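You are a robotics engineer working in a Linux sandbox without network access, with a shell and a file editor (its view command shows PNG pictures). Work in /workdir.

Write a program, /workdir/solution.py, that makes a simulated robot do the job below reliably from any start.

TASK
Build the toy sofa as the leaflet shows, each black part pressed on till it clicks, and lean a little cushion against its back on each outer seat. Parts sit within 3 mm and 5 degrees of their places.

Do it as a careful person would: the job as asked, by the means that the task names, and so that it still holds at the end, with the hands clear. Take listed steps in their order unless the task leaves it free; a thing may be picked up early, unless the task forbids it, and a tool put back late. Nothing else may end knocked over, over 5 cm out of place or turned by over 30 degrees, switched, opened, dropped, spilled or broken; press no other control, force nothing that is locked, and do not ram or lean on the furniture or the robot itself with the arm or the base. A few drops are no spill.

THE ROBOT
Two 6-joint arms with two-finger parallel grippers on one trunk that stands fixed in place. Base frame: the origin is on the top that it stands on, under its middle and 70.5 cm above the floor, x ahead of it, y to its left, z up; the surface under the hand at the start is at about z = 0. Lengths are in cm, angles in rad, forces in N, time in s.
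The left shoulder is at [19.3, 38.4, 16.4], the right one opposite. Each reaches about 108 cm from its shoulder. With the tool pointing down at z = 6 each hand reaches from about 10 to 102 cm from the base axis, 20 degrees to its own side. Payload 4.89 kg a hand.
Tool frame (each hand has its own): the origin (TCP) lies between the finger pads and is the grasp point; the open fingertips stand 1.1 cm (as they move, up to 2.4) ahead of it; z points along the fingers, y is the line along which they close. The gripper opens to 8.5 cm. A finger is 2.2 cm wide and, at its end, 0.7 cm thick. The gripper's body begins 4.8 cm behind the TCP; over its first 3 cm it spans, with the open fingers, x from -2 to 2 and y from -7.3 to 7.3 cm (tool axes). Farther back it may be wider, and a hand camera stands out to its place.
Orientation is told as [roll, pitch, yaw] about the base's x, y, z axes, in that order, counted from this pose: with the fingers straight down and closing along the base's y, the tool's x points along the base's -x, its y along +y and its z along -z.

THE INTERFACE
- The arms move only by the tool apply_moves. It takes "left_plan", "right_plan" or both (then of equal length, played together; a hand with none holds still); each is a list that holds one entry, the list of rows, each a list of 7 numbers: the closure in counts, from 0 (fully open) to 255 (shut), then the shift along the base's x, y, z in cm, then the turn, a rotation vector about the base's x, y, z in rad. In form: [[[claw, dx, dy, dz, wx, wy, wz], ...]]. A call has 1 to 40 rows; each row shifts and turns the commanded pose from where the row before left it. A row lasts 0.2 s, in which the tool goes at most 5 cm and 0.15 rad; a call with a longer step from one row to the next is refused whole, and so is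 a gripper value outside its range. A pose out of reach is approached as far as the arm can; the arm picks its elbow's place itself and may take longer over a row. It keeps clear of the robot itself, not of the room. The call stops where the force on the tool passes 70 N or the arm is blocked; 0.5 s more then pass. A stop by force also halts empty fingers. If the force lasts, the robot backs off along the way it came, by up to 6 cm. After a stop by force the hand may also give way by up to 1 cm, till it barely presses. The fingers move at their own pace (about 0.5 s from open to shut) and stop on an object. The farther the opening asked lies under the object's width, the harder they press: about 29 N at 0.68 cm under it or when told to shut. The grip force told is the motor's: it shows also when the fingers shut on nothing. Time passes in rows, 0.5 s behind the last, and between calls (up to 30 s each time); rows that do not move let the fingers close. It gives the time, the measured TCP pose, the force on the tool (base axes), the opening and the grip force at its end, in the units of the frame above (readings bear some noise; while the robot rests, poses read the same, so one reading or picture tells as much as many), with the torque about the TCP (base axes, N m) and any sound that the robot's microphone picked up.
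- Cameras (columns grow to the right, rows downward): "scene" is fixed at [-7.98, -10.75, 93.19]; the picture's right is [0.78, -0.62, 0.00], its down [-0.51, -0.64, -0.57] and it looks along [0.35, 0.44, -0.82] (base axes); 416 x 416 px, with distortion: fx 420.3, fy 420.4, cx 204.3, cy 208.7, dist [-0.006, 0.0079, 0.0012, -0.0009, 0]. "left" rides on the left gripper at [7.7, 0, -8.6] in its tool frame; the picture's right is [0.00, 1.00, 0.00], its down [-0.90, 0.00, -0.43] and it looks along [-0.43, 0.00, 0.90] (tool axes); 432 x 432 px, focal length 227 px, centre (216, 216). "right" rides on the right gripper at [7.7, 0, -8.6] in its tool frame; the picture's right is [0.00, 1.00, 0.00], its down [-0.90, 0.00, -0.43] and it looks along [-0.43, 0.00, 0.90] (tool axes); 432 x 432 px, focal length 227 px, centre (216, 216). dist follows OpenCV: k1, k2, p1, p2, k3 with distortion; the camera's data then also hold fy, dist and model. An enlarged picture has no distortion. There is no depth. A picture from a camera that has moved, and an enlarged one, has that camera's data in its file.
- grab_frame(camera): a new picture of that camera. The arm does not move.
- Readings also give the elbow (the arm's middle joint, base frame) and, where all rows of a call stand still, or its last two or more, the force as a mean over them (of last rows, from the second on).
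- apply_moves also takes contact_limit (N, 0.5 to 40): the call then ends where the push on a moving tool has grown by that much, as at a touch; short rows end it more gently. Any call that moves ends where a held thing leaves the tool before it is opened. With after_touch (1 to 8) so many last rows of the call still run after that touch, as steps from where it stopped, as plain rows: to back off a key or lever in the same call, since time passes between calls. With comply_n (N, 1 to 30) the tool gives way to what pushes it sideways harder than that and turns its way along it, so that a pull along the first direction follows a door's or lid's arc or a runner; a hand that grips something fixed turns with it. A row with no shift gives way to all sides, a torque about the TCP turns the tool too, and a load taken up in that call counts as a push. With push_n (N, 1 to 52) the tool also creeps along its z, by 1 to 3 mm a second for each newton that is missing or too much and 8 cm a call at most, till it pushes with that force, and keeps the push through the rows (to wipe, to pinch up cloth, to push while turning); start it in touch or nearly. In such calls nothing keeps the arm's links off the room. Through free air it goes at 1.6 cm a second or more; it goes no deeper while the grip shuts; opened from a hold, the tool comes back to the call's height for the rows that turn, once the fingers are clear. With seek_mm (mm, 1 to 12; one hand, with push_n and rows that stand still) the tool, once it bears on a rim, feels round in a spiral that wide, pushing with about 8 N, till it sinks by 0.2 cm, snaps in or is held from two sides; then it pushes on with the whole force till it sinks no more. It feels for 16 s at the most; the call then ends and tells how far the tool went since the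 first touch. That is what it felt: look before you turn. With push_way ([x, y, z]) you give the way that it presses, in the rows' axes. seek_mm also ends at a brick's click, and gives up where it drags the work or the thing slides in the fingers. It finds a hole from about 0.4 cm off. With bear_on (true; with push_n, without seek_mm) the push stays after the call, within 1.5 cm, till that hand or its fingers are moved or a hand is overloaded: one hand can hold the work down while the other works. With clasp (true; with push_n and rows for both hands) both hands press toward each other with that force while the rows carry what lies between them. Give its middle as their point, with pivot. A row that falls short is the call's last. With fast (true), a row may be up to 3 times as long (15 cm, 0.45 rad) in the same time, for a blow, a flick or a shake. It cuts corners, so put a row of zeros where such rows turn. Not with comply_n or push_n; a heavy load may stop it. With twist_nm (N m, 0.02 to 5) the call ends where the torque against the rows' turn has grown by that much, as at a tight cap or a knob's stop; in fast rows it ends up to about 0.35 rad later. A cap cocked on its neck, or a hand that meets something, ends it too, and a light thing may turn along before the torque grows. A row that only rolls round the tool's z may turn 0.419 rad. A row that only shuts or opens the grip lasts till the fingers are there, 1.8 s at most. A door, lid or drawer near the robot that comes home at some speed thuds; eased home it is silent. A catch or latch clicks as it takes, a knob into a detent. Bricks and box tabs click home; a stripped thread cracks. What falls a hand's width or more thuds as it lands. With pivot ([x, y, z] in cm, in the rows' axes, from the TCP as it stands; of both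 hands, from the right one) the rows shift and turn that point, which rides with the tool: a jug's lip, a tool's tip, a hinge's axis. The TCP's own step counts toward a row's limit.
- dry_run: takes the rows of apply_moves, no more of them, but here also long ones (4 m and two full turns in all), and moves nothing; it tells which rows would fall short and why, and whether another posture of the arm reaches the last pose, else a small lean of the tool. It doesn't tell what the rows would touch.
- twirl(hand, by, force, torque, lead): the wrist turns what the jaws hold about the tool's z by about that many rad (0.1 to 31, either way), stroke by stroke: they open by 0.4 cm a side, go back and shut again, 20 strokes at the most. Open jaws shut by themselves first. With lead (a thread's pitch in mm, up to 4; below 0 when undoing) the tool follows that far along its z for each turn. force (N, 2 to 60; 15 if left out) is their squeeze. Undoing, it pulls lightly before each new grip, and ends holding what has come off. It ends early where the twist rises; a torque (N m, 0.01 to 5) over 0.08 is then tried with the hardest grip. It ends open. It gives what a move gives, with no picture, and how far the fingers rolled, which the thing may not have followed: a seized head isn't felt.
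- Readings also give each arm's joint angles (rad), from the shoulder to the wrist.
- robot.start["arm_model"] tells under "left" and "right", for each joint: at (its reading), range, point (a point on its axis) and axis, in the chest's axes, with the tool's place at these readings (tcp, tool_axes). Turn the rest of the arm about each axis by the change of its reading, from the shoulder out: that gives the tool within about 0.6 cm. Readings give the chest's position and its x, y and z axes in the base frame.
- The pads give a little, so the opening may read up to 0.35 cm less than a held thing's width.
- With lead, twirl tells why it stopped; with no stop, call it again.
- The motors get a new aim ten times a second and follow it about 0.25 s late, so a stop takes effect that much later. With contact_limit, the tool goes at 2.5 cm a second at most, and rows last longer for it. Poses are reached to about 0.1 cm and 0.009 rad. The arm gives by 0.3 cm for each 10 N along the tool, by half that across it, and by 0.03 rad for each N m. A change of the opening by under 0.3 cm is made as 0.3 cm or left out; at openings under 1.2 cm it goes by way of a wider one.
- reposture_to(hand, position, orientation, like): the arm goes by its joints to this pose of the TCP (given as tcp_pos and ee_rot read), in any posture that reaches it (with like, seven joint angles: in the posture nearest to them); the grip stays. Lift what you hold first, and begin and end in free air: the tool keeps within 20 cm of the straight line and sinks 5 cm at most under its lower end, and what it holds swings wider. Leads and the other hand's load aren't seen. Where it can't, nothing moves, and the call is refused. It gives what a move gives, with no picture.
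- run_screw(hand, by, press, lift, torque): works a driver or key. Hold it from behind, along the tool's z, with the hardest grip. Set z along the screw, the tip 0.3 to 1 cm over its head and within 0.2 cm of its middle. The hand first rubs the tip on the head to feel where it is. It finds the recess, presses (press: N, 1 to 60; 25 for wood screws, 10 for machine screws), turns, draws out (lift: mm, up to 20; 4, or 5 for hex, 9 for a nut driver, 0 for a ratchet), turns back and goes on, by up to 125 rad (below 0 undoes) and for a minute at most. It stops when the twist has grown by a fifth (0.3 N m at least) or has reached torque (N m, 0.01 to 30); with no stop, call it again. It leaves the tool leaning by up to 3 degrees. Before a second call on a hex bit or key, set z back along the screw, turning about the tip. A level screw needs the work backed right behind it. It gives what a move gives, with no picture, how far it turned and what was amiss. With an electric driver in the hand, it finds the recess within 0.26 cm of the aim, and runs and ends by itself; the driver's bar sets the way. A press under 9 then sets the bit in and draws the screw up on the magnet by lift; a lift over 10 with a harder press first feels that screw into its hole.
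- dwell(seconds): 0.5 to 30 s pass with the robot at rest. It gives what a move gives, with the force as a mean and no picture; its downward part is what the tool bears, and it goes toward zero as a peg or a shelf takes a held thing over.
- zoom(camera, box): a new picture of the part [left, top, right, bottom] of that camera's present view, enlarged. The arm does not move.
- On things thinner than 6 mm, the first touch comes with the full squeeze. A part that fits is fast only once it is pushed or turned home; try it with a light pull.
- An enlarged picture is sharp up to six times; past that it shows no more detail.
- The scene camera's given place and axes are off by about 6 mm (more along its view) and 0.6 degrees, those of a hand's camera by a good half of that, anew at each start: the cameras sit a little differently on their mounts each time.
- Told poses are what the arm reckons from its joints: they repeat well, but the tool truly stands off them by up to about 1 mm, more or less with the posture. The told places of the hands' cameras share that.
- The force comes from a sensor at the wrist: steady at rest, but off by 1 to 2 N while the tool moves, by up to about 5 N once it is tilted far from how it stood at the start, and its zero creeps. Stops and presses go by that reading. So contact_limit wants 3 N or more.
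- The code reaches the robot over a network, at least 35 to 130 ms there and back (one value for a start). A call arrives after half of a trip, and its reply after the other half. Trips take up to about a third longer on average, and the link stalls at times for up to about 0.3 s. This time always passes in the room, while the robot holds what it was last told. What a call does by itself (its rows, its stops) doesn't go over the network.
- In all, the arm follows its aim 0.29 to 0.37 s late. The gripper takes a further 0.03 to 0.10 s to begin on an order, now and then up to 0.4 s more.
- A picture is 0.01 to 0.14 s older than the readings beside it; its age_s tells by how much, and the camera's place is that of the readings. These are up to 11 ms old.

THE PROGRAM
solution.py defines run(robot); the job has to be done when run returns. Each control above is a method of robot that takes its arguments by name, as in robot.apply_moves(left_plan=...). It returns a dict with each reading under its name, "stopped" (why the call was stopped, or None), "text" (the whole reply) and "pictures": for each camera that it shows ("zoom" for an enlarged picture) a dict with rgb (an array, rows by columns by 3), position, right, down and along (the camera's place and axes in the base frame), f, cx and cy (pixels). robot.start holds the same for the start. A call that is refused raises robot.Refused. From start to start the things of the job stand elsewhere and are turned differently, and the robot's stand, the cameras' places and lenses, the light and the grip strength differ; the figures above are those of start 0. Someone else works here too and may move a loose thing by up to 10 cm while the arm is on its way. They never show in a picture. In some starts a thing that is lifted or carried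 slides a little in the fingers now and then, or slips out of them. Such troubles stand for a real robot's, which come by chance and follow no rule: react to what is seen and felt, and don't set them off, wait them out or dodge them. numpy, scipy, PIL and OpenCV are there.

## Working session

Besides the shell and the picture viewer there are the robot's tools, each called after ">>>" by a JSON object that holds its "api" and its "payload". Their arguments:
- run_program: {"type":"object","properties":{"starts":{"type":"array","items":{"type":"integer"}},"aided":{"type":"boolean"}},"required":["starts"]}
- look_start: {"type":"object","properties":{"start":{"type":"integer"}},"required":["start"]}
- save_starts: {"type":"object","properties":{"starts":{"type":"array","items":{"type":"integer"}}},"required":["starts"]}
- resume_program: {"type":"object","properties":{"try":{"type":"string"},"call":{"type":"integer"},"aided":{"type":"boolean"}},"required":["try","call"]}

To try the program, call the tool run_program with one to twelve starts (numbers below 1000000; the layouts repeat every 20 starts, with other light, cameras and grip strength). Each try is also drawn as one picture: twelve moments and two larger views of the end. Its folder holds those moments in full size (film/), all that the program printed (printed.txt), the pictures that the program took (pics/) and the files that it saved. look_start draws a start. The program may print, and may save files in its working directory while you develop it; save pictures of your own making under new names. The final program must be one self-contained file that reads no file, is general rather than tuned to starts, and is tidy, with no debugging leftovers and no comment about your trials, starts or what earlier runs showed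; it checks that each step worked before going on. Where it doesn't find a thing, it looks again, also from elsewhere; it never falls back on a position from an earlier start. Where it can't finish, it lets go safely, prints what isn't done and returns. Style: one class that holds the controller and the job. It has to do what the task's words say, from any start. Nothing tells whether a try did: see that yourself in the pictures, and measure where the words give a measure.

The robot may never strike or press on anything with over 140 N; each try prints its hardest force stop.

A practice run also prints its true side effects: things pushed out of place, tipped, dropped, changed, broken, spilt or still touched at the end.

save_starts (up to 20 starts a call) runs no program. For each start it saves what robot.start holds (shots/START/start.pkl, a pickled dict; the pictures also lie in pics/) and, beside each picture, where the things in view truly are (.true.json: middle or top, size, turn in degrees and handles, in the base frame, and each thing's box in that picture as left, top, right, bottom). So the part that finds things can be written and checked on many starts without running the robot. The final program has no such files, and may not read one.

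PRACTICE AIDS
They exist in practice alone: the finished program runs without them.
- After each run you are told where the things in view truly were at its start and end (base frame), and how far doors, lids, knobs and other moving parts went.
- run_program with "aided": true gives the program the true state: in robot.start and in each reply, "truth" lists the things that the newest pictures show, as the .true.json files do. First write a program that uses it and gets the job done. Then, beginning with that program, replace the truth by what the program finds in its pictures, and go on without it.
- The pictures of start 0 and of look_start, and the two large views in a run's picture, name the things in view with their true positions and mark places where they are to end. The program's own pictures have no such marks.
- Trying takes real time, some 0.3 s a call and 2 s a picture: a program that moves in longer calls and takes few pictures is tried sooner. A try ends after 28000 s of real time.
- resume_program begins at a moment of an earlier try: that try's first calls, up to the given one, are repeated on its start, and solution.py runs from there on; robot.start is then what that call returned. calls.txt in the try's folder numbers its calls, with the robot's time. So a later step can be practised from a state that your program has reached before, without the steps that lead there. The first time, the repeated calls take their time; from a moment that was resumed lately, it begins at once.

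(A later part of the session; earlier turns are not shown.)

View /workdir/v/a.png

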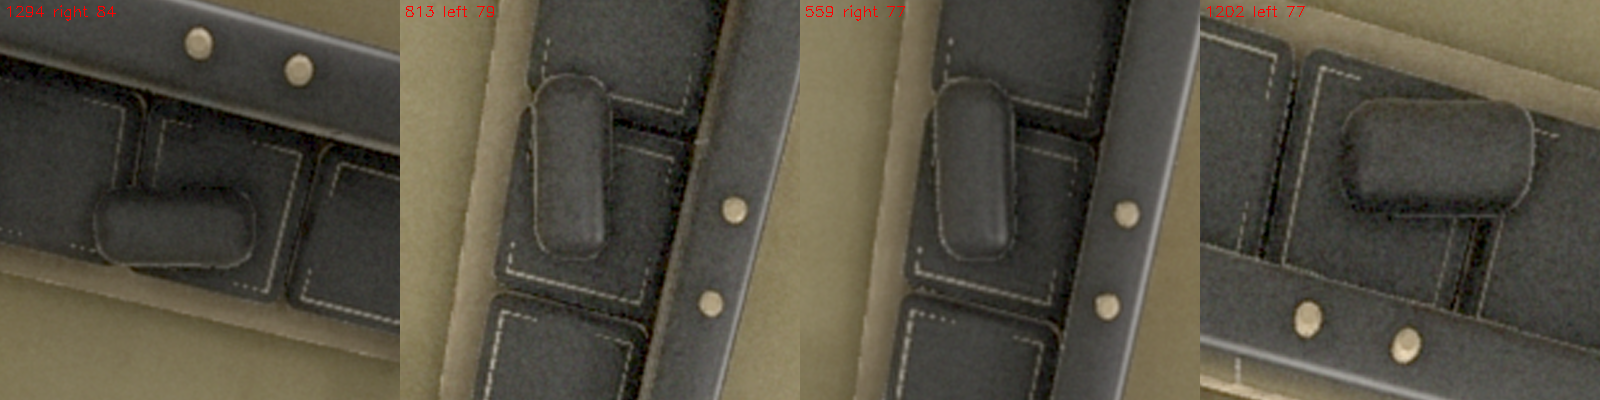

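```bash
cd /workdir && wc -l src/*.py && cat src/b_things.py && cat build.py
```

```text
   244 src/a_geom.py
   128 src/b_things.py
   349 src/c_vision.py
   103 src/c_wgrasp.py
   283 src/d_motion.py
   640 src/e_job.py
    46 src/z_debug.py
  1793 total

# ---------------------------------------------------------------- the things of the job


def ring(centre, radius, count=10):
    """Points and tangents of a level circle."""
    angles = np.arange(count) * 2 * np.pi / count
    spokes = np.c_[np.cos(angles), np.sin(angles), 0 * angles]
    return centre + radius * spokes, np.cross(UP, spokes)


def square(centre, half, reach, count=4):
    """Points and tangents along the sides of a level square."""
    spokes = np.repeat(ring(0, 1, 4)[0], count, 0)
    ways = np.cross(UP, spokes)
    return centre + half * spokes + ways * np.tile(np.linspace(-reach, reach, count), 4)[:, None], ways


def joined(lines):
    return [np.vstack(column) for column in zip(*lines)]


def make_kind(name, half, radius, finish, **more):
    """A box with rounded edges; its outline is traced from seeds on the edges and corners of its core."""
    half = np.array(half, float)
    core, spacing = half - radius, max(0.3, half.max() / 20)
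    seeds, ways, signs = [], [], []
    for axis, corner in itertools.product(range(3), CORNERS):
        count = int(round(2 * core[axis] / spacing))
        for share in (np.arange(count) + 0.5) / max(count, 1) * 2 - 1:
            way = np.eye(3)[axis]
            seeds.append(core * (corner * (1 - way) + share * way))
            ways.append(way * corner)
            signs.append(corner * (1 - way))
    count = int(2 * np.pi * radius / spacing) if radius > 0.4 else 0
    for k, corner in itertools.product(range(count), CORNERS):
        height = (2 * k + 1) / count - 1
        seeds.append(core * corner)
        ways.append(np.r_[np.sqrt(1 - height ** 2) * np.array([np.cos(2.4 * k), np.sin(2.4 * k)]), height])
        signs.append(corner)
    plain = dict(solids=[((0, 0, 0), half)], rim=False, skin=None, lines=None, seams=None, holes=[], press_at=[0])
    return Record(name=name, half=half, radius=radius, finish=finish, seeds=np.array(seeds), ways=np.array(ways),
                  signs=np.array(signs), **{**plain, **more})


def pillow(half):
    """Points on a cushion that is thickest in its middle and thins out to its seams."""
    u, v, side = np.array(list(itertools.product(*[np.sin(np.linspace(-1, 1, 11) * np.pi / 2)] * 2, (-1, 1)))).T
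    return np.c_[u, side * ((1 - np.abs(u) ** 3) * (1 - np.abs(v) ** 3)) ** 0.68, v] * half


def make_tray(name, length, width, height, rails=()):
    """A tray, with rails across it at the given x; its origin lies in the middle of its rim's level."""
    ends = (0.25 - length / 2, length / 2 - 0.25, *rails)
    walls = [((x, 0, 0.2 - height / 2), (0.25, width / 2, height / 2)) for x in ends]
    walls += [((0, s * (width / 2 - 0.25), 0.2 - height / 2), (length / 2, 0.25, height / 2)) for s in (-1, 1)]
    floor = ((0, 0, 0.2 - height + TRAY_FLOOR / 2), (length / 2, width / 2, TRAY_FLOOR / 2))
    return make_kind(name, (length / 2, width / 2, 0.2), 0.2, WOOD, solids=walls + [floor], level=height - 0.2,
                     rim=True)


# How a surface differs from what lies round it: both rows of `cues` weigh the step in log colour across its
# outline, and so does `edge`. Glossy faces mirror the table, and so fade, once seen flatter than `grazing`.
# A part is looked for where the colour is at least `alike`, and believed in from a score of `sure` on.
BLACK = Record(cues=np.array([[2.3, 0, -1.4], [3.0, 0, -3.0]]), edge=np.array([1.0, 0.2, -0.6]), grazing=0.33,
               alike=0.65, sure=0.6)
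CREAM = Record(cues=np.array([[0, 0, -2.0], [4.0, 0, -4.0]]), edge=np.array([0.4, 0, -1.0]), grazing=0.0,
               alike=0.3, sure=0.76)
WOOD = Record(cues=np.array([[-3.5, -1.5, 0], [-3.5, -1.5, 0]]), edge=None, grazing=0.0)
CREAM_ON_BLACK = Record(cues=np.array([[0, 0, -2.0], [0, -1.0, 0]]), edge=CREAM.edge)
SEAM = Record(edge=BLACK.edge)

TRAY_FLOOR = 0.5
PLATE_TOP = 0.8     # above the frame's origin; the frame's +y points to the sofa's rear
SEAT_PEGS = [(x, -0.6) for x in (-5.8, 0, 5.8)]
ROUND_PEGS = [(s * x, y) for s in (-1, 1) for x, y in ((9.95, -2.9), (9.95, 0.7), (6.0, 3.5))]

FRAME = make_kind(
    "frame", (11.1, 4.7, PLATE_TOP), 0.3, WOOD, level=1.6,
    solids=[((0, 0, -0.4), (11.1, 4.7, 1.2))] + [((*at, 1.3), (0.6, 0.6, 0.5)) for at in SEAT_PEGS]
    + [((*at, 1.35), (0.38, 0.38, 0.55)) for at in ROUND_PEGS],
    lines=joined([square((*at, 1.78), 0.454, 0.33) for at in SEAT_PEGS]
                 + [ring((*at, 1.88), 0.25) for at in ROUND_PEGS]))
SEAT = make_kind("seat", (2.8, 2.8, 1.0), 0.5, BLACK, seams=square((0, 0, 1.0), 2.2, 1.8, 6), holes=[(0, 0, 0.6)])
ARM = make_kind("arm", (1.1, 3.3, 2.3), 0.5, BLACK, holes=[(0, -1.8, 0.4), (0, 1.8, 0.4)],
                seams=(np.linspace((0, -2.5, 2.32), (0, 2.5, 2.32), 14), np.tile((0.0, 1, 0), (14, 1))))
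BACK = make_kind("back", (11.1, 1.1, 3.3), 0.5, BLACK, holes=[(-6, 0, 0.4), (6, 0, 0.4)], press_at=[3.4, -3.4, 6, -6],
                 solids=[((0, 0, 0), (11.1, 1.1, 3.3)), ((0, 0, 3.7), (1.7, 0.38, 0.4))],
                 lines=joined([np.multiply(ring((x, 0, 3.95), 0.39), [[[1]], [[-1]]]) for x in (-1.3, 1.3)]))
ROLL = make_kind("head roll", (2.6, 1.1, 1.2), 0.95, BLACK, holes=[(-1.3, 0, 0.4), (1.3, 0, 0.4)])
CUSHION = make_kind("cushion", (2.3, 0.75, 2.3), 0.5, CREAM, skin=pillow((2.3, 0.75, 2.3)))
LONG_TRAY = make_tray("tray of seats", 32.0, 15.0, 1.6, rails=(11.4, 13.6))
WIDE_TRAY = make_tray("tray of arms", 27.0, 18.0, 1.4)

# Each kind of part, how many there are, and which of its axes may be upright, with a penalty for the rare ones.
PARTS = {kind.name: Record(kind=kind, count=count, axes=axes) for kind, count, axes in (
    (SEAT, 3, {2: 0, 0: 0.1}), (ARM, 2, {0: 0, 2: 0, 1: 0.1}), (BACK, 1, {2: 0, 1: 0.05}), (ROLL, 1, {2: 0, 0: 0.2}),
    (CUSHION, 2, {2: 0, 1: 0.03}))}

# The 24 ways to turn a box onto its own axes.
QUARTER_TURNS = np.round(Rotation.create_group("O").as_matrix())


def make_thing(kind, place, score=1.0):
    """`riders` are the parts that sit on the thing, each with its pose on it."""
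    return Record(kind=kind, pose=place, score=score, riders=[])


def members(thing):
    return [(thing.kind, np.eye(4))] + [(rider.kind, seat) for rider, seat in thing.riders]


def boxes_of(thing):
    return [(thing.pose @ seat @ pose(middle), np.array(half))
            for kind, seat in members(thing) for middle, half in kind.solids]


def height_of(kind, rotation):
    """How far the middle of a part lies above its lowest point."""
    return np.abs(rotation[2]) @ (kind.half - kind.radius) + kind.radius


def resting(kind, axis):
    """A part on the table with the given axis upright, or a frame or tray as it stands."""
    if kind.finish is WOOD:
        return pose(UP * kind.level)
    rotation = np.roll(np.eye(3), 2 - axis, 0)
    return pose(UP * (kind.half[axis] + TRAY_FLOOR / 2), rotation)
import sys,glob,re
src=''.join(open(f).read() for f in sorted(glob.glob('src/*.py')))
a=sys.argv[1:]
if a[:1]==['final']:
    src=''.join(l for l in src.splitlines(True) if '#DBG' not in l)
elif a:   # try-dir call [extra file]
    src+='RESUME = (%s, %r)\n'%(a[1],open(glob.glob(f'runs/{a[0]}/state_{a[1]}.pkl')[0],'rb').read())
    if a[2:]: src+=open(a[2]).read()
compile(src,'solution.py','exec'); open('solution.py','w').write(src); print(len(src.splitlines()),'lines')
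```

```bash
cd /workdir && cat src/c_vision.py
```

```text
# ---------------------------------------------------------------- pictures

SPHERE_POINTS = 1.06 * unit(np.array([p for p in itertools.product((-1.0, 0, 1), repeat=3) if any(p)]))


def camera_at(tool):
    """Where a hand's camera would be with the tool at this pose."""
    axes = np.stack([[0, 1, 0], np.cross(CAMERA_ALONG, [0, 1, 0]), CAMERA_ALONG], 1)
    return Record(pose=tool @ pose(CAMERA_PLACE, axes), f=227.0, centre=np.array([215.5, 215.5]))


def project(view, points):
    local = (points - view.pose[:3, 3]) @ view.pose[:3, :3]
    return local[..., :2] / np.maximum(local[..., 2:], 0.3) * view.f + view.centre


def remount(view, mount):
    """Corrects the camera's told pose by its error on the mount: a shift and a turn in the tool's axes."""
    axes = view.tool[:3, :3]
    view.pose = pose(view.told[:3, 3] + axes @ mount[:3], spin(axes @ mount[3:]) @ view.told[:3, :3])


def make_view(data, hand, tool, opening, mount, spheres):
    """A picture in log colours, blanked where the fingers or the given spheres of the robot are in the way."""
    image = np.log(cv2.GaussianBlur(data["rgb"].astype(np.float32), (0, 0), 0.8) + 6)
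    view = Record(hand=hand, tool=tool, f=data["f"], centre=np.array([data["cx"], data["cy"]]) - 0.5,
                  told=pose(data["position"], np.stack([data["right"], data["down"], data["along"]], 1)))
    remount(view, mount)
    y, tip = opening / 2, tip_reach(opening)
    pad, knuckle = (0, y + 0.4, tip - 1.9) + CORNERS * (1.25, 0.55, 2.05), (0, y + 0.8, tip - 2.4) + CORNERS * (0.9, 0.8, 1.9)
    outer = np.vstack([(0, y + 1.7, tip - 4.7) + CORNERS * (1.6, 1.8, 1.3), (0, 5.5, -8) + CORNERS * (1.6, 1.8, 1)])
    inner = np.vstack([(0, y + 0.75, tip - 5) + CORNERS * (2.1, 0.85, 0.9), (0, 1.6, -8) + CORNERS * (2.1, 0.8, 0.5)])
    shapes = [carry(tool, shape * (1, side, 1)) for side in (-1, 1)
              for shape in (pad, knuckle, outer, inner, (0, 2, -6.5) + CORNERS * (2.1, 2, 1.7))]
    hidden = np.zeros(image.shape[:2], np.uint8)
    for points in shapes + [ball[:3] + ball[3] * SPHERE_POINTS for ball in spheres]:
        points = points[(points - view.pose[:3, 3]) @ view.pose[:3, 2] > 0.5]
        if len(points) > 2:
            cv2.fillConvexPoly(hidden, cv2.convexHull(project(view, points).clip(-2e4, 2e4).astype(np.int32)), 1)
    image[hidden > 0] = np.nan
    view.image = image
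    shown = image[::6, ::6][hidden[::6, ::6] == 0].reshape(-1, 3)
    warmth = shown[:, 0] - shown[:, 2]
    view.table = np.median(shown[warmth >= np.median(warmth)], 0) if len(shown) else np.zeros(3)
    return view


def colours(view, points):
    """Log colours at points; NaN where they are not in sight."""
    pixels = project(view, points).astype(np.float32)
    flat = pixels.reshape(len(pixels), -1, 2)
    found = [cv2.remap(view.image, flat[k:k + 30000], None, cv2.INTER_LINEAR, borderValue=(np.nan,) * 3)
             for k in range(0, len(flat), 30000)]
    return np.vstack(found).reshape(*pixels.shape[:-1], 3)


def skin_outline(skin, eye, count=44):
    rays, sight = skin - eye, unit(skin.mean(0) - eye)
    across = unit(np.cross(sight, np.eye(3)[np.abs(sight).argmin()]))
    flat = rays @ np.c_[across, np.cross(sight, across)] / (rays @ sight)[:, None]
    order = cv2.convexHull(flat.astype(np.float32), returnPoints=False)[:, 0]
    order = np.r_[order, order[0]]
    lengths = np.r_[0, np.cumsum(np.linalg.norm(np.diff(flat[order], axis=0), axis=1))]
    stations = (np.arange(count) + 0.5) / count * lengths[-1]
    points = np.stack([np.interp(stations, lengths, skin[order, k]) for k in range(3)], 1)
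    ways = np.diff(skin[order], axis=0)[np.searchsorted(lengths, stations) - 1]
    return points, unit(np.cross(ways, points - eye)), np.ones(count)


def outline(kind, place, eye):
    """Points of a thing's outline as seen from the eye, and for each the way outward and how much it counts."""
    if kind.skin is not None:
        return skin_outline(carry(place, kind.skin), eye)
    toward = unit(carry(inverse(place), eye) - kind.seeds)
    across = toward - (toward * kind.ways).sum(1, keepdims=True) * kind.ways
    share = kind.finish.grazing / (np.linalg.norm(across, axis=1, keepdims=True) + 1e-9)
    across = unit(across)
    normals = share * across + np.sqrt(np.maximum(1 - share ** 2, 0)) * np.cross(kind.ways, across)
    seen = (share[:, 0] < 1) & (normals * kind.signs >= 0).all(1)
    on_corner = kind.signs.all(1, keepdims=True)
    outward = np.where(on_corner, normals - kind.finish.grazing * toward, np.cross(kind.ways, toward))
    worth = np.where((toward * kind.signs).max(1) < 2 * kind.finish.grazing, 0.2, 1.0)
    return carry(place, (kind.seeds + kind.radius * normals)[seen]), unit(outward[seen]) @ place[:3, :3].T, worth[seen]


def in_line_with(eye, points, bodies, behind=True):
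    """Which lines of sight pass through one of the bodies, (kind, pose) each, before the points or also behind them."""
    hit = np.zeros(len(points), bool)
    for kind, place in bodies:
        origin, rays = carry(inverse(place), eye), (points - eye) @ place[:3, :3] + 1e-9
        near, far = (-kind.half - origin) / rays, (kind.half - origin) / rays
        hit |= np.minimum(near, far).max(1) < np.maximum(near, far).min(1).clip(None, np.inf if behind else 0.99)
    return hit


def bodies_of(things):
    return [(kind, thing.pose @ seat) for thing in things for kind, seat in members(thing) if kind.finish is not WOOD]


def visible_edges(thing, place, eye, others=(), details=False):
    """For each member of a thing at this place: its finish, and the edges that no other part hides or adjoins."""
    bodies = [(kind, place @ seat) for kind, seat in members(thing)]
    edges = []
    for body in bodies:
        kind, at = body
        points, outward, worth = outline(kind, at, eye)
        if details and kind.lines is not None:
            marks = carry(at, kind.lines[0])
            points, worth = np.vstack([points, marks]), np.r_[worth, np.ones(len(marks))]
            outward = np.vstack([outward, unit(np.cross(kind.lines[1] @ at[:3, :3].T, eye - marks))])
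        rest = [other for other in bodies if other is not body and other[0].finish is not WOOD] + list(others)
        adjoined = in_line_with(eye, points - 0.2 * outward, rest) | in_line_with(eye, points + 0.2 * outward, rest)
        edges.append((kind.finish, points[~adjoined], outward[~adjoined], worth[~adjoined]))
        if kind.finish is CREAM and adjoined.any():
            before = adjoined & ~in_line_with(eye, points + 0.2 * outward, rest, behind=False)
            before &= ~in_line_with(eye, points - 0.2 * outward, rest, behind=False)
            edges.append((CREAM_ON_BLACK, points[before], outward[before], worth[before]))
        if details and kind.seams is not None and unit(eye - at[:3, 3]) @ at[:3, 2] > 0.4:
            points, ways = carry(at, kind.seams[0]), kind.seams[1] @ at[:3, :3].T
            clear = ~in_line_with(eye, points, rest, behind=False)
            edges.append((SEAM, points[clear], unit(np.cross(ways, eye - points))[clear], np.ones(clear.sum())))
    return [edge for edge in edges if len(edge[1])]


# ---------------------------------------------------------------- finding things

def contrast(finish, step):
    """From about -0.3 to 1: how much a step in colour, outward, looks like the outline of this finish."""
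    cues = step @ finish.cues.T.astype(np.float32)
    gaudy = np.abs(step[..., 0] - step[..., 2]) + 2 * np.abs(step[..., 1] - 0.65 * step[..., 0] - 0.35 * step[..., 2])
    return np.clip(np.minimum(np.minimum(cues[..., 0], cues[..., 1]), 4.6 - 4 * gaudy), -0.3, 1)


def sweep(thing, views, spots, yaws, others=(), probe=None):
    """Tries a thing's outline at the spots (x, y), turned by the yaws; gives the peaks as (score, pose), best first."""
    found = []
    tiles = np.floor(spots / 9) @ [1, 1000]
    for tile in np.unique(tiles):
        here = spots[tiles == tile]
        middle = np.r_[here.mean(0), 0]
        shifts = (np.c_[here, np.zeros(len(here))] - middle).astype(np.float32)[:, None]
        around = middle + thing.pose[2, 3] * UP + ring(0, thing.kind.half.max())[0]
        sight = [np.isfinite(colours(view, around)[:, 0]).mean() * unit(view.pose[:3, 3] - middle)[2] ** 2
                 for view in views]
        chosen = [views[k] for k in np.argsort(sight)[::-1][:3] if sight[k] > 0.1]
        places, scores = [], []
        for yaw in yaws if chosen else ():
            place = flat_pose(*middle, yaw) @ pose(thing.pose[2, 3] * UP, thing.pose[:3, :3])
            total, count, most = np.zeros(len(here)), np.zeros(len(here)), 1
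            for view in chosen:
                edges = visible_edges(thing, place, view.pose[:3, 3], others)
                wide = probe or max(0.3, 2.6 * np.linalg.norm(view.pose[:3, 3] - middle) / view.f)
                most = max(most, sum(worth[::2].sum() for *_, worth in edges))
                for finish, points, outward, worth in edges:
                    steps = (-0.22, 0.35, -0.8) if thing.kind.rim else (-wide, wide)
                    inner, *outer = (colours(view, (points + step * outward)[::2].astype(np.float32) + shifts)
                                     for step in steps)
                    values = np.min([contrast(finish, colour - inner) for colour in outer], 0)
                    total += np.nan_to_num(values) @ worth[::2]
                    count += np.isfinite(values) @ worth[::2]
            places.append(place)
            scores.append(total / np.maximum(count, 0.8 * most))
        scores = np.reshape(scores, (-1, len(here)))
        for _ in range(3):
            if scores.max(initial=0) > 0:
                turn, spot = np.unravel_index(scores.argmax(), scores.shape)
                found.append((scores[turn, spot], shifted(places[turn], shifts[spot, 0])))
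                scores[:, np.linalg.norm(here - here[spot], axis=1) < 3] = 0
    return sorted(found, key=lambda entry: -entry[0])


def grid(low, high, step):
    return np.stack(np.meshgrid(*(np.arange(a, b, step) for a, b in zip(low, high))), -1).reshape(-1, 2)


def likeness(finish, views, points):
    """How much the points have the colour of this finish, as a mean over the views that show them."""
    values = np.array([contrast(finish, view.table - colours(view, points)) for view in views])
    return np.nansum(values, 0) / np.maximum(np.isfinite(values).sum(0), 1)


def shown(views, points):
    return np.any([np.isfinite(colours(view, points)[..., 0]) for view in views], 0)


def find_parts(views, spots, kinds, others=(), floor=0.0):
    """Candidates for loose parts of these kinds at the spots."""
    found = []
    for kind in kinds:
        for axis in PARTS[kind.name].axes:
            thing = make_thing(kind, shifted(resting(kind, axis), floor * UP))
            length, width = sorted(np.delete(kind.half, axis))[::-1]
            level = thing.pose[2, 3] + (kind.half[axis] - 0.3) * (kind.finish is BLACK)
            points = np.c_[spots, np.full(len(spots), level)]
            for offsets in (np.zeros((1, 3)), ring(0, max(width - 0.7, 0.1), 6)[0]):
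                if len(points):
                    points = points[likeness(kind.finish, views, points[:, None] + offsets).mean(1) > kind.finish.alike]
            yaws = np.arange(0, np.pi / 2 if length == width else np.pi, min(0.5 / length, 0.2))
            found += [make_thing(kind, place, score) for score, place in sweep(thing, views, points[:, :2], yaws, others)]
    return found


def rank(thing):
    """A candidate's score, raised for a large part, since a small one also fits into its end."""
    penalty = PARTS[thing.kind.name].axes.get(np.abs(thing.pose[2, :3]).argmax(), 0)
    return thing.score + 0.015 * thing.kind.half.sum() - penalty


def overlap(a, b):
    """Whether two parts would fill the same room."""
    return any(box_distance(carry(p.pose, box_spheres(p.kind.half, 0.6)[:, :3]), [(q.pose, q.kind.half)]).min() < 0
               for p, q in ((a, b), (b, a)))


# ---------------------------------------------------------------- measuring things

def find_edges(view, finish, points, outward, reach):
    """For each point the offset of the likeliest edge within reach, and a weight that is 0 where there is none."""
    eye = view.pose[:3, 3]
    pixel = np.linalg.norm(points - eye, axis=1).mean() / view.f
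    step = max(pixel / 2, reach / 30, 0.035 * (finish is SEAM))
    offsets = np.arange(-np.ceil(reach / step) - 3, np.ceil(reach / step) + 4) * step
    along = unit(np.cross(outward, eye - points))[:, None] * max(pixel, 0.04 if finish is WOOD else 0.08)
    lines = points[:, None] + offsets[:, None] * outward[:, None]
    profile = sum(colours(view, lines + k * along) for k in (-1, 0, 1)) / 3
    rise = profile[:, 4:] - profile[:, :-4]
    if finish is SEAM:
        rise = profile[:, 2:-2] - np.maximum(profile[:, 4:], profile[:, :-4])
    slope = np.linalg.norm(rise, axis=2) if finish.edge is None else rise @ finish.edge
    seen = np.isfinite(slope[:, slope.shape[1] // 2])
    slope = np.nan_to_num(slope)
    before, peak, after, offsets = slope[:, :-2], slope[:, 1:-1], slope[:, 2:], offsets[3:-3]
    merit = peak * (peak >= before) * (peak > after) * np.exp(-(offsets / (reach + step)) ** 2)
    row, best = np.arange(len(points)), merit.argmax(1)
    before, peak, after = before[row, best], peak[row, best], after[row, best]
    fine = np.clip(0.5 * (after - before) / np.maximum(2 * peak - before - after, 1e-6), -0.5, 0.5)
    weight = np.clip(peak / 0.12, 0, 1) * (merit.max(1) > 0.025) * min(1.0, 0.035 / pixel)
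    return offsets[best] + step * fine, weight * seen, seen, pixel


def fit(thing, views, slack, others=(), reach=0.6, axes=None, mount=None):
    """Fits a thing's edges to the views, and a given camera mount with it.

    slack says how far the pose may be off: three shifts and three turns along `axes` (the base's if None).
    Gives the pose, the share of the edges in sight that agree with it, and how uncertain its six values are.
    """
    place, axes = thing.pose, np.eye(3) if axes is None else axes
    stiffness = 1 / np.r_[slack, [0.4] * 3 + [0.012] * 3 if mount is not None else [1e-6] * 6] ** 2
    moved = np.r_[np.zeros(6), np.zeros(6) if mount is None else mount]
    for span in (reach, reach * 0.6, reach * 0.35, 0.15, 0.12):
        rows, misses, weights, limits, in_sight = [np.zeros((0, 12))], [[]], [[]], [[]], [[]]
        for view in views:
            eye, tool_axes = view.pose[:3, 3], view.tool[:3, :3]
            for finish, points, outward, worth in visible_edges(thing, place, eye, others, details=True):
                miss, weight, seen, pixel = find_edges(view, finish, points, outward, span)
                rows.append(np.hstack([outward @ axes, np.cross(points - place[:3, 3], outward) @ axes,
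                                       -outward @ tool_axes, -np.cross(points - eye, outward) @ tool_axes]))
                misses.append(miss)
                weights.append(weight * worth)
                limits.append(np.full(len(miss), max(span / 4, pixel * 0.6)))
                in_sight.append(worth * (weight > 0.4 if finish is SEAM else seen))
        rows, misses, weights, limits = np.vstack(rows), np.hstack(misses), np.hstack(weights), np.hstack(limits)
        change = np.zeros(12)
        for _ in range(6):
            trust = weights / (1 + ((misses - rows @ change) / limits) ** 2) / (3 * limits) ** 2
            information = rows.T @ (rows * trust[:, None]) + np.diag(stiffness)
            change = np.linalg.solve(information, rows.T @ (trust * misses) - stiffness * moved)
        moved += change
        place = pose(place[:3, 3] + axes @ change[:3], spin(axes @ change[3:6]) @ place[:3, :3])
        if mount is not None:
            mount[:] = moved[6:]
            for view in views:
                remount(view, mount)
    agreeing, in_sight = (np.abs(misses - rows @ change) < 2.5 * limits) & (weights > 0), np.hstack(in_sight)
    return Record(pose=place, count=in_sight.sum(), share=in_sight @ agreeing / max(in_sight.sum(), 20),
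                  doubt=np.sqrt(np.diag(np.linalg.inv(information)))[:6])


def levelled(place):
    """The pose turned by the least angle that sets one of its axes upright, and that angle."""
    axis = np.abs(place[2, :3]).argmax()
    turn = np.cross(place[:3, axis] * np.sign(place[2, axis]), UP)
    angle = np.arcsin(min(np.linalg.norm(turn), 1))
    return pose(place[:3, 3], spin(unit(turn) * angle) @ place[:3, :3]), angle


def settle(thing, views, others, floor, doubt):
    """Measures a loose part and scores it anew. Unless it plainly leans, it lies flat on a floor of about that level."""
    free = fit(thing, views, (1, 1, 0.5, 0.1, 0.1, 0.2), others)
    flat, lean = levelled(free.pose)
    flat[2, 3] = floor + height_of(thing.kind, flat[:3, :3])
    result = fit(make_thing(thing.kind, flat), views, (0.5, 0.5, doubt, 1e-3, 1e-3, 0.1), others, reach=0.4)
    odd = free.share > result.share + 0.12 and (lean > 0.12 or free.pose[2, 3] > flat[2, 3] + 0.7)
    result = free if odd else result
    thing.pose = result.pose
    scores = sweep(thing, views, thing.pose[None, :2, 3], [0.0], others)
    thing.score = (result.share + (scores[0][0] if scores else 0)) / 2 - 0.1 * odd
    if thing.kind is SEAT:
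        thing.score += 0.5 * (1 - thing.score) * np.clip(right_way_up(thing, views, others)[1] - 0.2, 0, 1)


def propped(thing, views, others):
    """The pose of a part that may lie tilted on a rim or on another part, from views from several sides."""
    flat = levelled(thing.pose)[0]
    plain = fit(make_thing(thing.kind, flat), views, (0.5, 0.5, 0.05, 1e-3, 1e-3, 0.1), others, reach=0.4)
    results = []
    for axis, angle in itertools.product(np.argsort(np.abs(flat[2, :3]))[:2], (0.0, 0.3, -0.3, 0.6, -0.6)):
        turn = spin(flat[:3, axis] * angle) @ flat[:3, :3]
        rise = height_of(thing.kind, turn) - height_of(thing.kind, flat[:3, :3])
        trial = make_thing(thing.kind, pose(flat[:3, 3] + min(rise, 1.5) * UP, turn))
        results.append(fit(trial, views, (1, 1, 1, 0.3, 0.3, 0.2), others, reach=0.8))
    best = max(results, key=lambda result: result.share)
    log("propped", round(plain.share, 2), round(best.share, 2), best.pose[:3, 3], np.degrees(levelled(best.pose)[1]))  #DBG
    return best.pose if best.share > plain.share + 0.06 else plain.pose


def own_turns(kind, loosely=0.0):
    """The quarter turns that leave a part's box as it is."""
    return [turn for turn in QUARTER_TURNS if np.abs(np.abs(turn) @ kind.half - kind.half).max() <= loosely]


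def marks_shown(kind, place, view, others):
    """Up to 1: how plainly the view shows the pale seam on the part's top or the holes in its underside."""
    eye = view.pose[:3, 3]
    facing = unit(eye - place[:3, 3]) @ place[:3, 2]
    if facing > 0.25 and kind.seams is not None:
        points, ways = kind.seams
        offsets = np.linspace(-0.45, 0.45, 19)
        across = carry(place, points[:, None] + offsets[:, None] * np.cross(ways, UP)[:, None])
        tone = colours(view, across) @ BLACK.edge
        ridge = (tone[:, 4:-4] - np.maximum(tone[:, :-8], tone[:, 8:])).max(1)
        return np.nan_to_num(np.clip((ridge - 0.08) / 0.2, 0, 1))[~in_line_with(eye, across[:, 9], others)].sum() / len(points)
    if facing < -0.25 and kind.holes:
        depths = []
        for x, y, radius in kind.holes:
            centres = np.array([x, y, -kind.half[2]]) + np.vstack([[0, 0, 0], ring(0, 0.2, 6)[0]])
            brightness = colours(view, carry(place, centres[:, None] + np.vstack([[0, 0, 0], ring(0, radius + 0.25, 8)[0]])))
            depths.append((np.sort(brightness[:, 1:, 0], 1)[:, 1] - brightness[:, 0, 0]).max())
        return np.nan_to_num(np.clip((np.array(depths) - 0.2) / 0.25, -0.3, 1)).mean()
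    return 0.0


def right_way_up(thing, views, others):
    """The part's pose with its z toward its top, and how plainly the views show that; in doubt it is upright."""
    choices = [thing.pose @ pose(rotation=turn) for turn in own_turns(thing.kind, 0.15)]
    proofs = [sum(marks_shown(thing.kind, place, view, others) for view in views) for place in choices]
    best = np.argmax([proof + 0.2 * place[2, 2] for proof, place in zip(proofs, choices)])
    return choices[best], proofs[best]
```

```bash
cd /workdir && cat src/e_job.py | head -330
```

```text
    # ------------------------------------------------------------ the frame

    def frame_corners(self):
        return np.vstack([carry(place, CORNERS * (half + 0.8)) for place, half in boxes_of(self.frame)])

    def find_frame(self):
        """Looks over the table from high up till the frame shows."""
        views = []
        for hand, x, y in (("left", 30, 35), ("right", 32, 12), ("right", 32, -12), ("right", 44, 8),
                           ("left", 40, 30), ("right", 24, 2), ("right", 44, -16)):
            if self.travel(hand, facing_down((x, y, 38), pitch=0.1)):
                views.append(self.picture(hand))
            if len(views) < 3:
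                continue
            frame = make_thing(FRAME, resting(FRAME, 2))
            found = sweep(frame, views, grid((12, -25), (52, 62), 0.6), np.arange(44) * np.pi / 44, probe=0.55)
            log("frame search", [(round(s, 2), p[:2, 3]) for s, p in found[:2]])  #DBG
            if found and found[0][0] > (0.8 if len(views) < 6 else 0.7):
                self.frame = make_thing(FRAME, found[0][1])
                self.left_end = max(self.left_end, self.frame.pose[1, 3] + 38)
                self.mark_zone()
                return
        raise RuntimeError("the frame was not found")

    def place_frame(self, views, within):
        """Finds the frame anew, in any turn, within some distance of where it was; whether it showed."""
        centre = self.frame.pose[:2, 3]
        others = self.others(self.frame) if not self.held else bodies_of([self.held.part])
        yaws = np.arange(0, 2 * np.pi if self.frame.riders else np.pi, np.pi / 48)
        found = sweep(self.frame, views, grid(centre - within, centre + within, 0.5), yaws, others, probe=0.45)
        results = []
        for (_, place), turn in itertools.product(found[:2], (0, np.pi)):
            trial = make_thing(FRAME, place @ flat_pose(0, 0, 0, turn))
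            trial.riders = self.frame.riders
            results.append(fit(trial, views, (1, 1, 0.4, 0.01, 0.01, 0.1), others, reach=0.8))
        log("place frame", [round(s, 2) for s, _ in found[:2]], [round(r.share, 2) for r in results])  #DBG
        best = max(results, key=lambda result: result.share, default=None)
        if best is None or best.share < 0.6:
            return False
        self.frame.pose = flat_pose(*best.pose[:2, 3], FRAME.level, yaw_of(best.pose))
        return True

    def calibrate(self, hand):
        """Measures how a hand's camera sits on its mount, from pictures of the frame from four sides."""
        self.park(other_hand(hand), self.frame_corners())
        views, first = [], yaw_of(self.tool(hand) @ pose(rotation=FINGERS_DOWN))
        for quarter, distance, end in ((0, 32, 0), (1, 18, 1), (2, 28, 0), (3, 18, -1)):
            yaw = first + quarter * np.pi / 2
            points = carry(self.frame.pose, CORNERS * (4.5, 5.5, 1) + (7.5 * end, 0, 0) if end else CORNERS * (14, 8, 1))
            view = self.look(hand, points, distance, -0.3 * np.array([np.cos(yaw), np.sin(yaw)]), facing_down(UP, yaw))
            if view is None:
                continue
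            views.append(view)
            if len(views) == 1 and not self.place_frame(views, 3 if not self.mount[other_hand(hand)].any() else 1.5):
                break
            result = fit(self.frame, views, (1, 1, 0.02, 0.002, 0.002, 0.1), reach=0.9, mount=self.mount[hand])
            self.frame.pose = flat_pose(*result.pose[:2, 3], FRAME.level, yaw_of(result.pose))
            log("calib", hand, result.share, result.pose[:3, 3], np.degrees(yaw_of(result.pose)), self.mount[hand][:3], np.degrees(self.mount[hand][3:]))  #DBG
        shares = [fit(self.frame, [view], [1e-3] * 6, reach=0.2).share for view in views]
        log("calib shares", shares)  #DBG
        if len(views) < 2 or min(shares) < 0.5:
            self.mount[hand][:] = 0
            raise RuntimeError(f"the {hand} camera's pictures of the frame do not agree")

    def check_frame(self, view):
        """Measures the frame in a picture; None if too little of it shows, else whether it is about where it was."""
        others = self.others(self.frame)
        result = fit(self.frame, [view], (0.4, 0.4, 0.03, 0.003, 0.003, 0.04), others, reach=0.6)
        log("check frame", result.count, round(result.share, 2), (result.pose - self.frame.pose)[:3, 3], np.degrees(apart(result.pose, self.frame.pose)[1]), result.doubt[[0, 1, 5]])  #DBG
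        if result.count < 45:
            return None
        if result.share > 0.6:
            self.frame.pose = flat_pose(*result.pose[:2, 3], FRAME.level, yaw_of(result.pose))
        return result.share > 0.6

    def measure_frame(self, hand, like=None):
        """Measures where the frame is now; if it has been moved, looks for it."""
        view = self.look(hand, self.frame_corners(), 27, like=like)
        if view is not None and self.check_frame(view):
            return
        for slant in ((0, 0), (-0.3, 0.2), (0.2, -0.3)):
            view = self.look(hand, carry(self.frame.pose, CORNERS * (20, 17, 1)), 42, slant)
            if view is not None and self.place_frame([view], 12):
                self.mark_zone()
                view = self.look(hand, self.frame_corners(), 27, like=like)
                if view is not None and self.check_frame(view):
                    return
        raise RuntimeError("the frame does not show where it was")

    # ------------------------------------------------------------ loose parts and trays

    def wanted(self, kind):
        """How many parts of a kind should lie loose."""
        return PARTS[kind.name].count - sum(rider.kind is kind for rider, _ in self.frame.riders)

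    def candidates(self, kind):
        """The likeliest loose parts of a kind."""
        return sorted((thing for thing in self.loose if thing.kind is kind), key=rank, reverse=True)[:self.wanted(kind)]

    def floor_under(self, position):
        """The level of what a loose part would lie on at this position, and how unsure that is."""
        def covers(place, half):
            return (np.abs(carry(inverse(place), position)) < half)[:2].all()

        if covers(self.frame.pose, FRAME.half):
            on_seat = any(kind is SEAT and covers(place, SEAT.half + 0.5) for kind, place in bodies_of([self.frame]))
            return FRAME.level + PLATE_TOP + (2 * SEAT.half[2] if on_seat else 0.6), 0.6
        if any(covers(tray.pose, tray.kind.half) for tray in self.trays):
            return TRAY_FLOOR, 0.03
        return (0.0, 0.03) if len(self.trays) == 2 else (TRAY_FLOOR, 0.1)

    def take_stock(self, views, centre, reach):
        """Brings the list of loose parts up to date with what the views show round the centre."""
        spots = grid(centre[:2] - reach, centre[:2] + reach, 0.3)
        spots = spots[shown(views, np.c_[spots, np.full(len(spots), 2.0)])]
        kinds = [entry.kind for entry in PARTS.values() if self.wanted(entry.kind)]
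        built = bodies_of([self.frame])
        found = find_parts(views, spots, kinds, built)
        on_sofa = box_distance(np.c_[spots, np.full(len(spots), FRAME.level)], [(self.frame.pose, FRAME.half)]) < 0
        found += find_parts(views, spots[on_sofa], kinds, built, floor=3.5)
        found = sorted([thing for thing in found if thing.score > 0.45], key=rank, reverse=True)
        rivals = [[other for other in found[:k] if overlap(thing, other)] for k, thing in enumerate(found)]
        found = [thing for thing, better in zip(found, rivals) if len(better) < 3 and all(
            rank(other) < rank(thing) + 0.2 for other in better)]
        for thing in found:
            settle(thing, views, built, *self.floor_under(thing.pose[:3, 3]))
        unseen = [thing for thing in self.loose if (np.abs(thing.pose[:2, 3] - centre[:2]) > reach - 0.5).any()
                  or shown(views, carry(thing.pose, CORNERS * thing.kind.half)).mean() < 0.8]
        self.loose, fixed = [], [make_thing(kind, place) for kind, place in built]
        for thing in sorted([thing for thing in found if thing.score > thing.kind.finish.sure] + unseen, key=rank, reverse=True):
            if not any(overlap(thing, other) for other in self.loose + fixed):
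                self.loose.append(thing)
        log("stock", centre[:2], *["%s%d(%.1f,%.1f,%.1f)%.2f" % (t.kind.name[:2], np.abs(t.pose[2, :3]).argmax(), *t.pose[:3, 3], t.score) for t in self.loose])  #DBG

    def find_tray(self, kind, views, contents, guess):
        """Finds a tray round the parts that are likely to lie in it; looks again if the views do not show it."""
        before = [tray.pose[:3, 3] for tray in self.trays if tray.kind is kind]
        places = before or [thing.pose[:3, 3] for part in contents for thing in self.candidates(part)] + [guess]
        centre, tray = np.median(places, 0), make_thing(kind, resting(kind, 2))
        for reach, slant in ((8, None), (13, (0, 0)), (13, (-0.3, 0))):
            if slant is not None:
                view = self.look_with_any(centre + CORNERS * (20, 17, 0), 38, slant)
                views = views + ([view] if view is not None else [])
            spots = grid(centre[:2] - reach, centre[:2] + reach, 0.3)
            found = sweep(tray, views, spots, np.arange(100) * np.pi / 100, self.others(None))
            log("tray", [(round(s, 2), p[:2, 3], np.degrees(yaw_of(p))) for s, p in found[:2]])  #DBG
            if found and found[0][0] > 0.25:
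                place = max(found, key=lambda entry: entry[0] + 0.15 * sum(
                    np.linalg.norm(entry[1][:3, 3] - old) < 1 for old in before))[1]
                rails = sum((inverse(place) @ thing.pose)[0, 3] for thing in self.candidates(CUSHION)) + place[0, 0]
                tray.pose = place @ flat_pose(0, 0, 0, np.pi * (rails < 0))
                self.trays = [other for other in self.trays if other.kind is not kind] + [tray]
                self.left_end = max(self.left_end, carry(tray.pose, CORNERS * kind.half)[:, 1].max())
                return

    def survey(self):
        """Looks at the table on both sides of the frame."""
        views, centres = [], np.array([[31, -22, 1], [22, 29, 1]]) + self.frame.pose[:3, 3] * (0, 1, 0)
        for centre, reach in zip(centres, ((20, 15), (22, 21))):
            for slant in ((-0.25, 0.15), (0.2, -0.2)):
                view = self.look_with_any(centre + CORNERS * (*reach, 0), 40, slant)
                views += [view] if view is not None else []
            if views:
                self.take_stock(views, centre, np.array(reach) + 4)
        self.find_tray(LONG_TRAY, views, [SEAT, CUSHION], centres[0])
        self.find_tray(WIDE_TRAY, views, [BACK, ROLL], centres[1])
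        self.search(np.array([12, self.frame.pose[1, 3] + 20, 0]), [entry.kind for entry in PARTS.values()], views)

    def search(self, near, kinds, views=()):
        """Looks over the table, from a place outward, till no part of these kinds is missing."""
        cells = grid((-7, self.frame.pose[1, 3] - 36), (50, self.left_end + 7), 3)
        cells = np.c_[cells, np.full(len(cells), 2.0)]
        bases = np.array([shoulder_of(hand) for hand in HANDS] + [UP])[:, :2]
        cells = cells[np.linalg.norm(cells[:, None, :2] - bases, axis=2).min(1) > 9]
        views = list(views)
        for _ in range(14):
            self.mark_zone()
            if views:
                cells = cells[~shown(views, cells[:, None] + ring(0, 4, 6)[0]).all(1)]
            if not len(cells) or all(len(self.candidates(kind)) >= self.wanted(kind) for kind in kinds):
                return
            cell = cells[np.linalg.norm(cells - near, axis=1).argmin()]
            distances = np.linalg.norm(cells - cell, axis=1)
            centre = cells[distances < 10].mean(0)
            cells = cells[distances > 5]
            log("search for", [k.name for k in kinds if len(self.candidates(k)) < self.wanted(k)], centre)  #DBG
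            view = self.look_with_any(centre + CORNERS * (15, 15, 0), 36)
            if view is not None:
                views.append(view)
                self.take_stock([view], centre, np.array([17, 17]))

    def find_top(self, part, views):
        """Turns a part's pose so that its z points to its top. Where that or its lean is in doubt, looks from the sides."""
        level = [axis for axis in np.argsort(part.kind.half) if abs(part.pose[2, axis]) < 0.7]
        across = unit(part.pose[:2, 2 if 2 in level else level[0]])
        plain = not part.kind.holes or part.kind is BACK and 2 not in level
        odd, others = self.wary or part.score < 0.82, self.others(part)
        for side in (0.6, -0.6):
            if odd or not plain and right_way_up(part, views, others)[1] < 0.5:
                view = self.look_with_any(carry(part.pose, CORNERS * (part.kind.half + 2)), 30, side * across)
                views = views + ([view] if view is not None else [])
        if odd and len(views) > 1:
            part.pose = propped(part, views, others)
        part.pose, proof = right_way_up(part, views, others)
        log("inspected", part.kind.name, part.pose[:3, 3], "top", part.pose[:3, 2], "x", part.pose[:3, 0], "proof", proof, "score", part.score)  #DBG

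    def inspect(self, kind, near=None):
        """A loose part of this kind, measured from close by; the one next to a place if that is given."""
        for slant in ((0, 0), (0, 0), (0.2, 0.1), (-0.2, -0.1), (0, 0.2)):
            if len(self.candidates(kind)) < (1 if near is None else self.wanted(kind)):
                self.search(self.frame.pose[:3, 3] if near is None else near, [kind])
            choices = self.candidates(kind)
            if not choices:
                break
            guess = choices[0] if near is None else min(choices, key=lambda thing: np.linalg.norm(thing.pose[:3, 3] - near))
            near = guess.pose[:3, 3]
            view = self.look_with_any(carry(guess.pose, CORNERS * (kind.half + 3)), 22 + kind.half.max(), slant)
            self.loose = [thing for thing in self.loose if thing is not guess]
            if view is None:
                continue
            self.take_stock([view], near, np.array([6, 6]))
            for part in self.loose:
                if part.kind is kind and np.linalg.norm(part.pose[:3, 3] - near) < 2:
                    self.mark_zone()
                    self.find_top(part, [view])
                    return part
        raise RuntimeError(f"no loose {kind.name} was found")

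    # ------------------------------------------------------------ choosing a grasp

    def strain(self, hand, tools):
        """How awkward each of these poses is for an arm; inf where it is out of reach."""
        angles = all_joints(hand, tools)
        costs = np.maximum(np.abs(angles[:, [2, 4]] - (1.7, 1.57)) - 0.6, 0).sum(1)
        costs += 0.03 * np.abs(angles - self.joints(hand)).sum(1) + self.curtain_cost(hand, angles)
        return np.where(np.isnan(costs), np.inf, costs)

    def grasp_table(self, part, places):
        """The cost of having a part at each of the places, in each hand, by each grasp."""
        known, boxes = grasps(part.kind.name), self.obstacles(part)
        table = np.full((len(places), len(HANDS), len(known.tools)), np.inf, np.float32)
        for row, place in zip(table, places):
            costs = known.costs / 2 + grasp_costs(part.kind, place, boxes)
            free = np.isfinite(costs)
            for cells, hand in zip(row, HANDS):
                cells[free] = costs[free] + self.strain(hand, place @ known.tools[free])
        return table

    def free_places(self, part):
        """Poses in which a part could be set down, upright or lying, where the trays have the most room."""
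        boxes = [box for box in self.obstacles(part) if box[0][2, 3] + box[1][2] > TRAY_FLOOR + 0.2]
        spots = np.vstack([carry(tray.pose, np.c_[grid((-8, -4.5), (9, 5), 1.5), np.zeros(84)]) for tray in self.trays]
                          + [np.zeros((0, 3))]) * (1, 1, 0)
        rotations = [] if part.kind is CUSHION else [np.eye(3)]
        if part.kind is CUSHION or part.kind is not BACK and part.pose[2, 2] < 0.7:
            rotations += [resting(part.kind, part.kind.half[:2].argmin())[:3, :3]]
            rotations += [spin((np.pi, 0, 0)) @ rotations[-1]]
        filling, places = box_spheres(part.kind.half), []
        for rotation, yaw in itertools.product(rotations, np.arange(12) * np.pi / 6) if len(spots) else ():
            place = flat_pose(0, 0, TRAY_FLOOR + height_of(part.kind, rotation), yaw) @ pose(rotation=rotation)
            gaps = (box_distance(spots[:, None] + carry(place, filling[:, :3]), boxes) - filling[:, 3]).min(1)
            room = np.where(gaps > 1, np.minimum(box_distance(spots + 2 * UP, boxes), 7), 0)
            for _ in range(3):
                if room.max() > 0:
                    places.append(shifted(place, spots[room.argmax()]))
                    room = np.minimum(room, 0.7 * np.linalg.norm(spots - spots[room.argmax()], axis=1))
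        return places

    def plans(self, part, targets):
        """Ways to take a part to one of the targets, or to a place where it is taken anew; the best first."""
        known, boxes = grasps(part.kind.name), self.obstacles(part)
        places, stops = [part.pose] + targets, self.free_places(part)
        table = self.grasp_table(part, places)
        table[1:] *= 1.8

        @functools.cache
        def resting_arm(hand, stop):
            tools = self.parking_places(hand, [part.pose[:3, 3], stop])
            return self.body(hand, joints_for(hand, tools[0]) if tools else None)

        @functools.cache
        def has_room(place, side, grasp):
            tool = places[place] @ known.tools[grasp]
            tools = [tool, backed(tool, 1.5), backed(tool, 3.5), backed(tool, HOVER), shifted(tool, LIFT * UP)]
            other = resting_arm(HANDS[1 - side], tuple(places[place][:3, 3].round()))
            return self.is_clear(HANDS[side], tools, known.widths[grasp] + PLAY, boxes, other=other)

        routed = 0
        for _ in range(400):
            legs, cost = cheapest_legs(table, len(targets))
            if stops and cost > 2 * LEG_COST + 3:
                table, places, stops = np.vstack([table, self.grasp_table(part, stops)]), places + stops, []
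                continue
            if not legs or routed == 16:
                return
            ends = [(place, side, grasp) for *both, side, grasp in legs for place in both]
            blocked = next((end for end in ends if not has_room(*end)), None)
            place, side, grasp = blocked or ends[1]
            table[place, side, known.families == known.families[grasp]] = np.inf
            if blocked:
                continue
            table[0, side, known.families == known.families[grasp]] += 0.3
            routed += 1
            plan = Record(hand=HANDS[side], target=places[place], grasp=known.tools[grasp], width=known.widths[grasp])
            plan.cost = cost; plan.legs = len(legs)  #DBG
            take, leave = part.pose @ plan.grasp, plan.target @ plan.grasp
            way = self.route(plan.hand, joints_for(plan.hand, shifted(take, LIFT * UP)), shifted(leave, LIFT * UP),
                             plan.width, boxes, Record(part=part, in_tool=inverse(plan.grasp)),
                             resting_arm(HANDS[1 - side], tuple(plan.target[:3, 3].round())))
            if way is not None:
                plan.onward = [take, shifted(take, LIFT * UP)] + way + [leave]
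                yield plan

    # ------------------------------------------------------------ taking and leaving parts

    def approach(self, part, targets):
        """Brings a hand over a part, with narrower margins if there is no other way; gives the plan."""
        for self.slack in (0.0, SLACK):
            for plan in self.plans(part, targets):
                self.park(other_hand(plan.hand), [part.pose[:3, 3], plan.target[:3, 3]])
                self.opening[plan.hand] = min(plan.width + 3, FULL_OPENING)
                if self.travel(plan.hand, backed(part.pose @ plan.grasp, HOVER), plan.onward):
                    return plan
        raise RuntimeError(f"no way was found to take the {part.kind.name}")

    def grip(self, hand, part, grasp, width):
        """With the hand over a part: measures it once more, goes round it and shuts the fingers."""
        view = self.picture(hand, carry(part.pose, CORNERS * (part.kind.half + 1.5)))
        result = fit(part, [view], (0.3, 0.3, 0.05, 0.01, 0.01, 0.05), self.others(part), reach=0.5)
```

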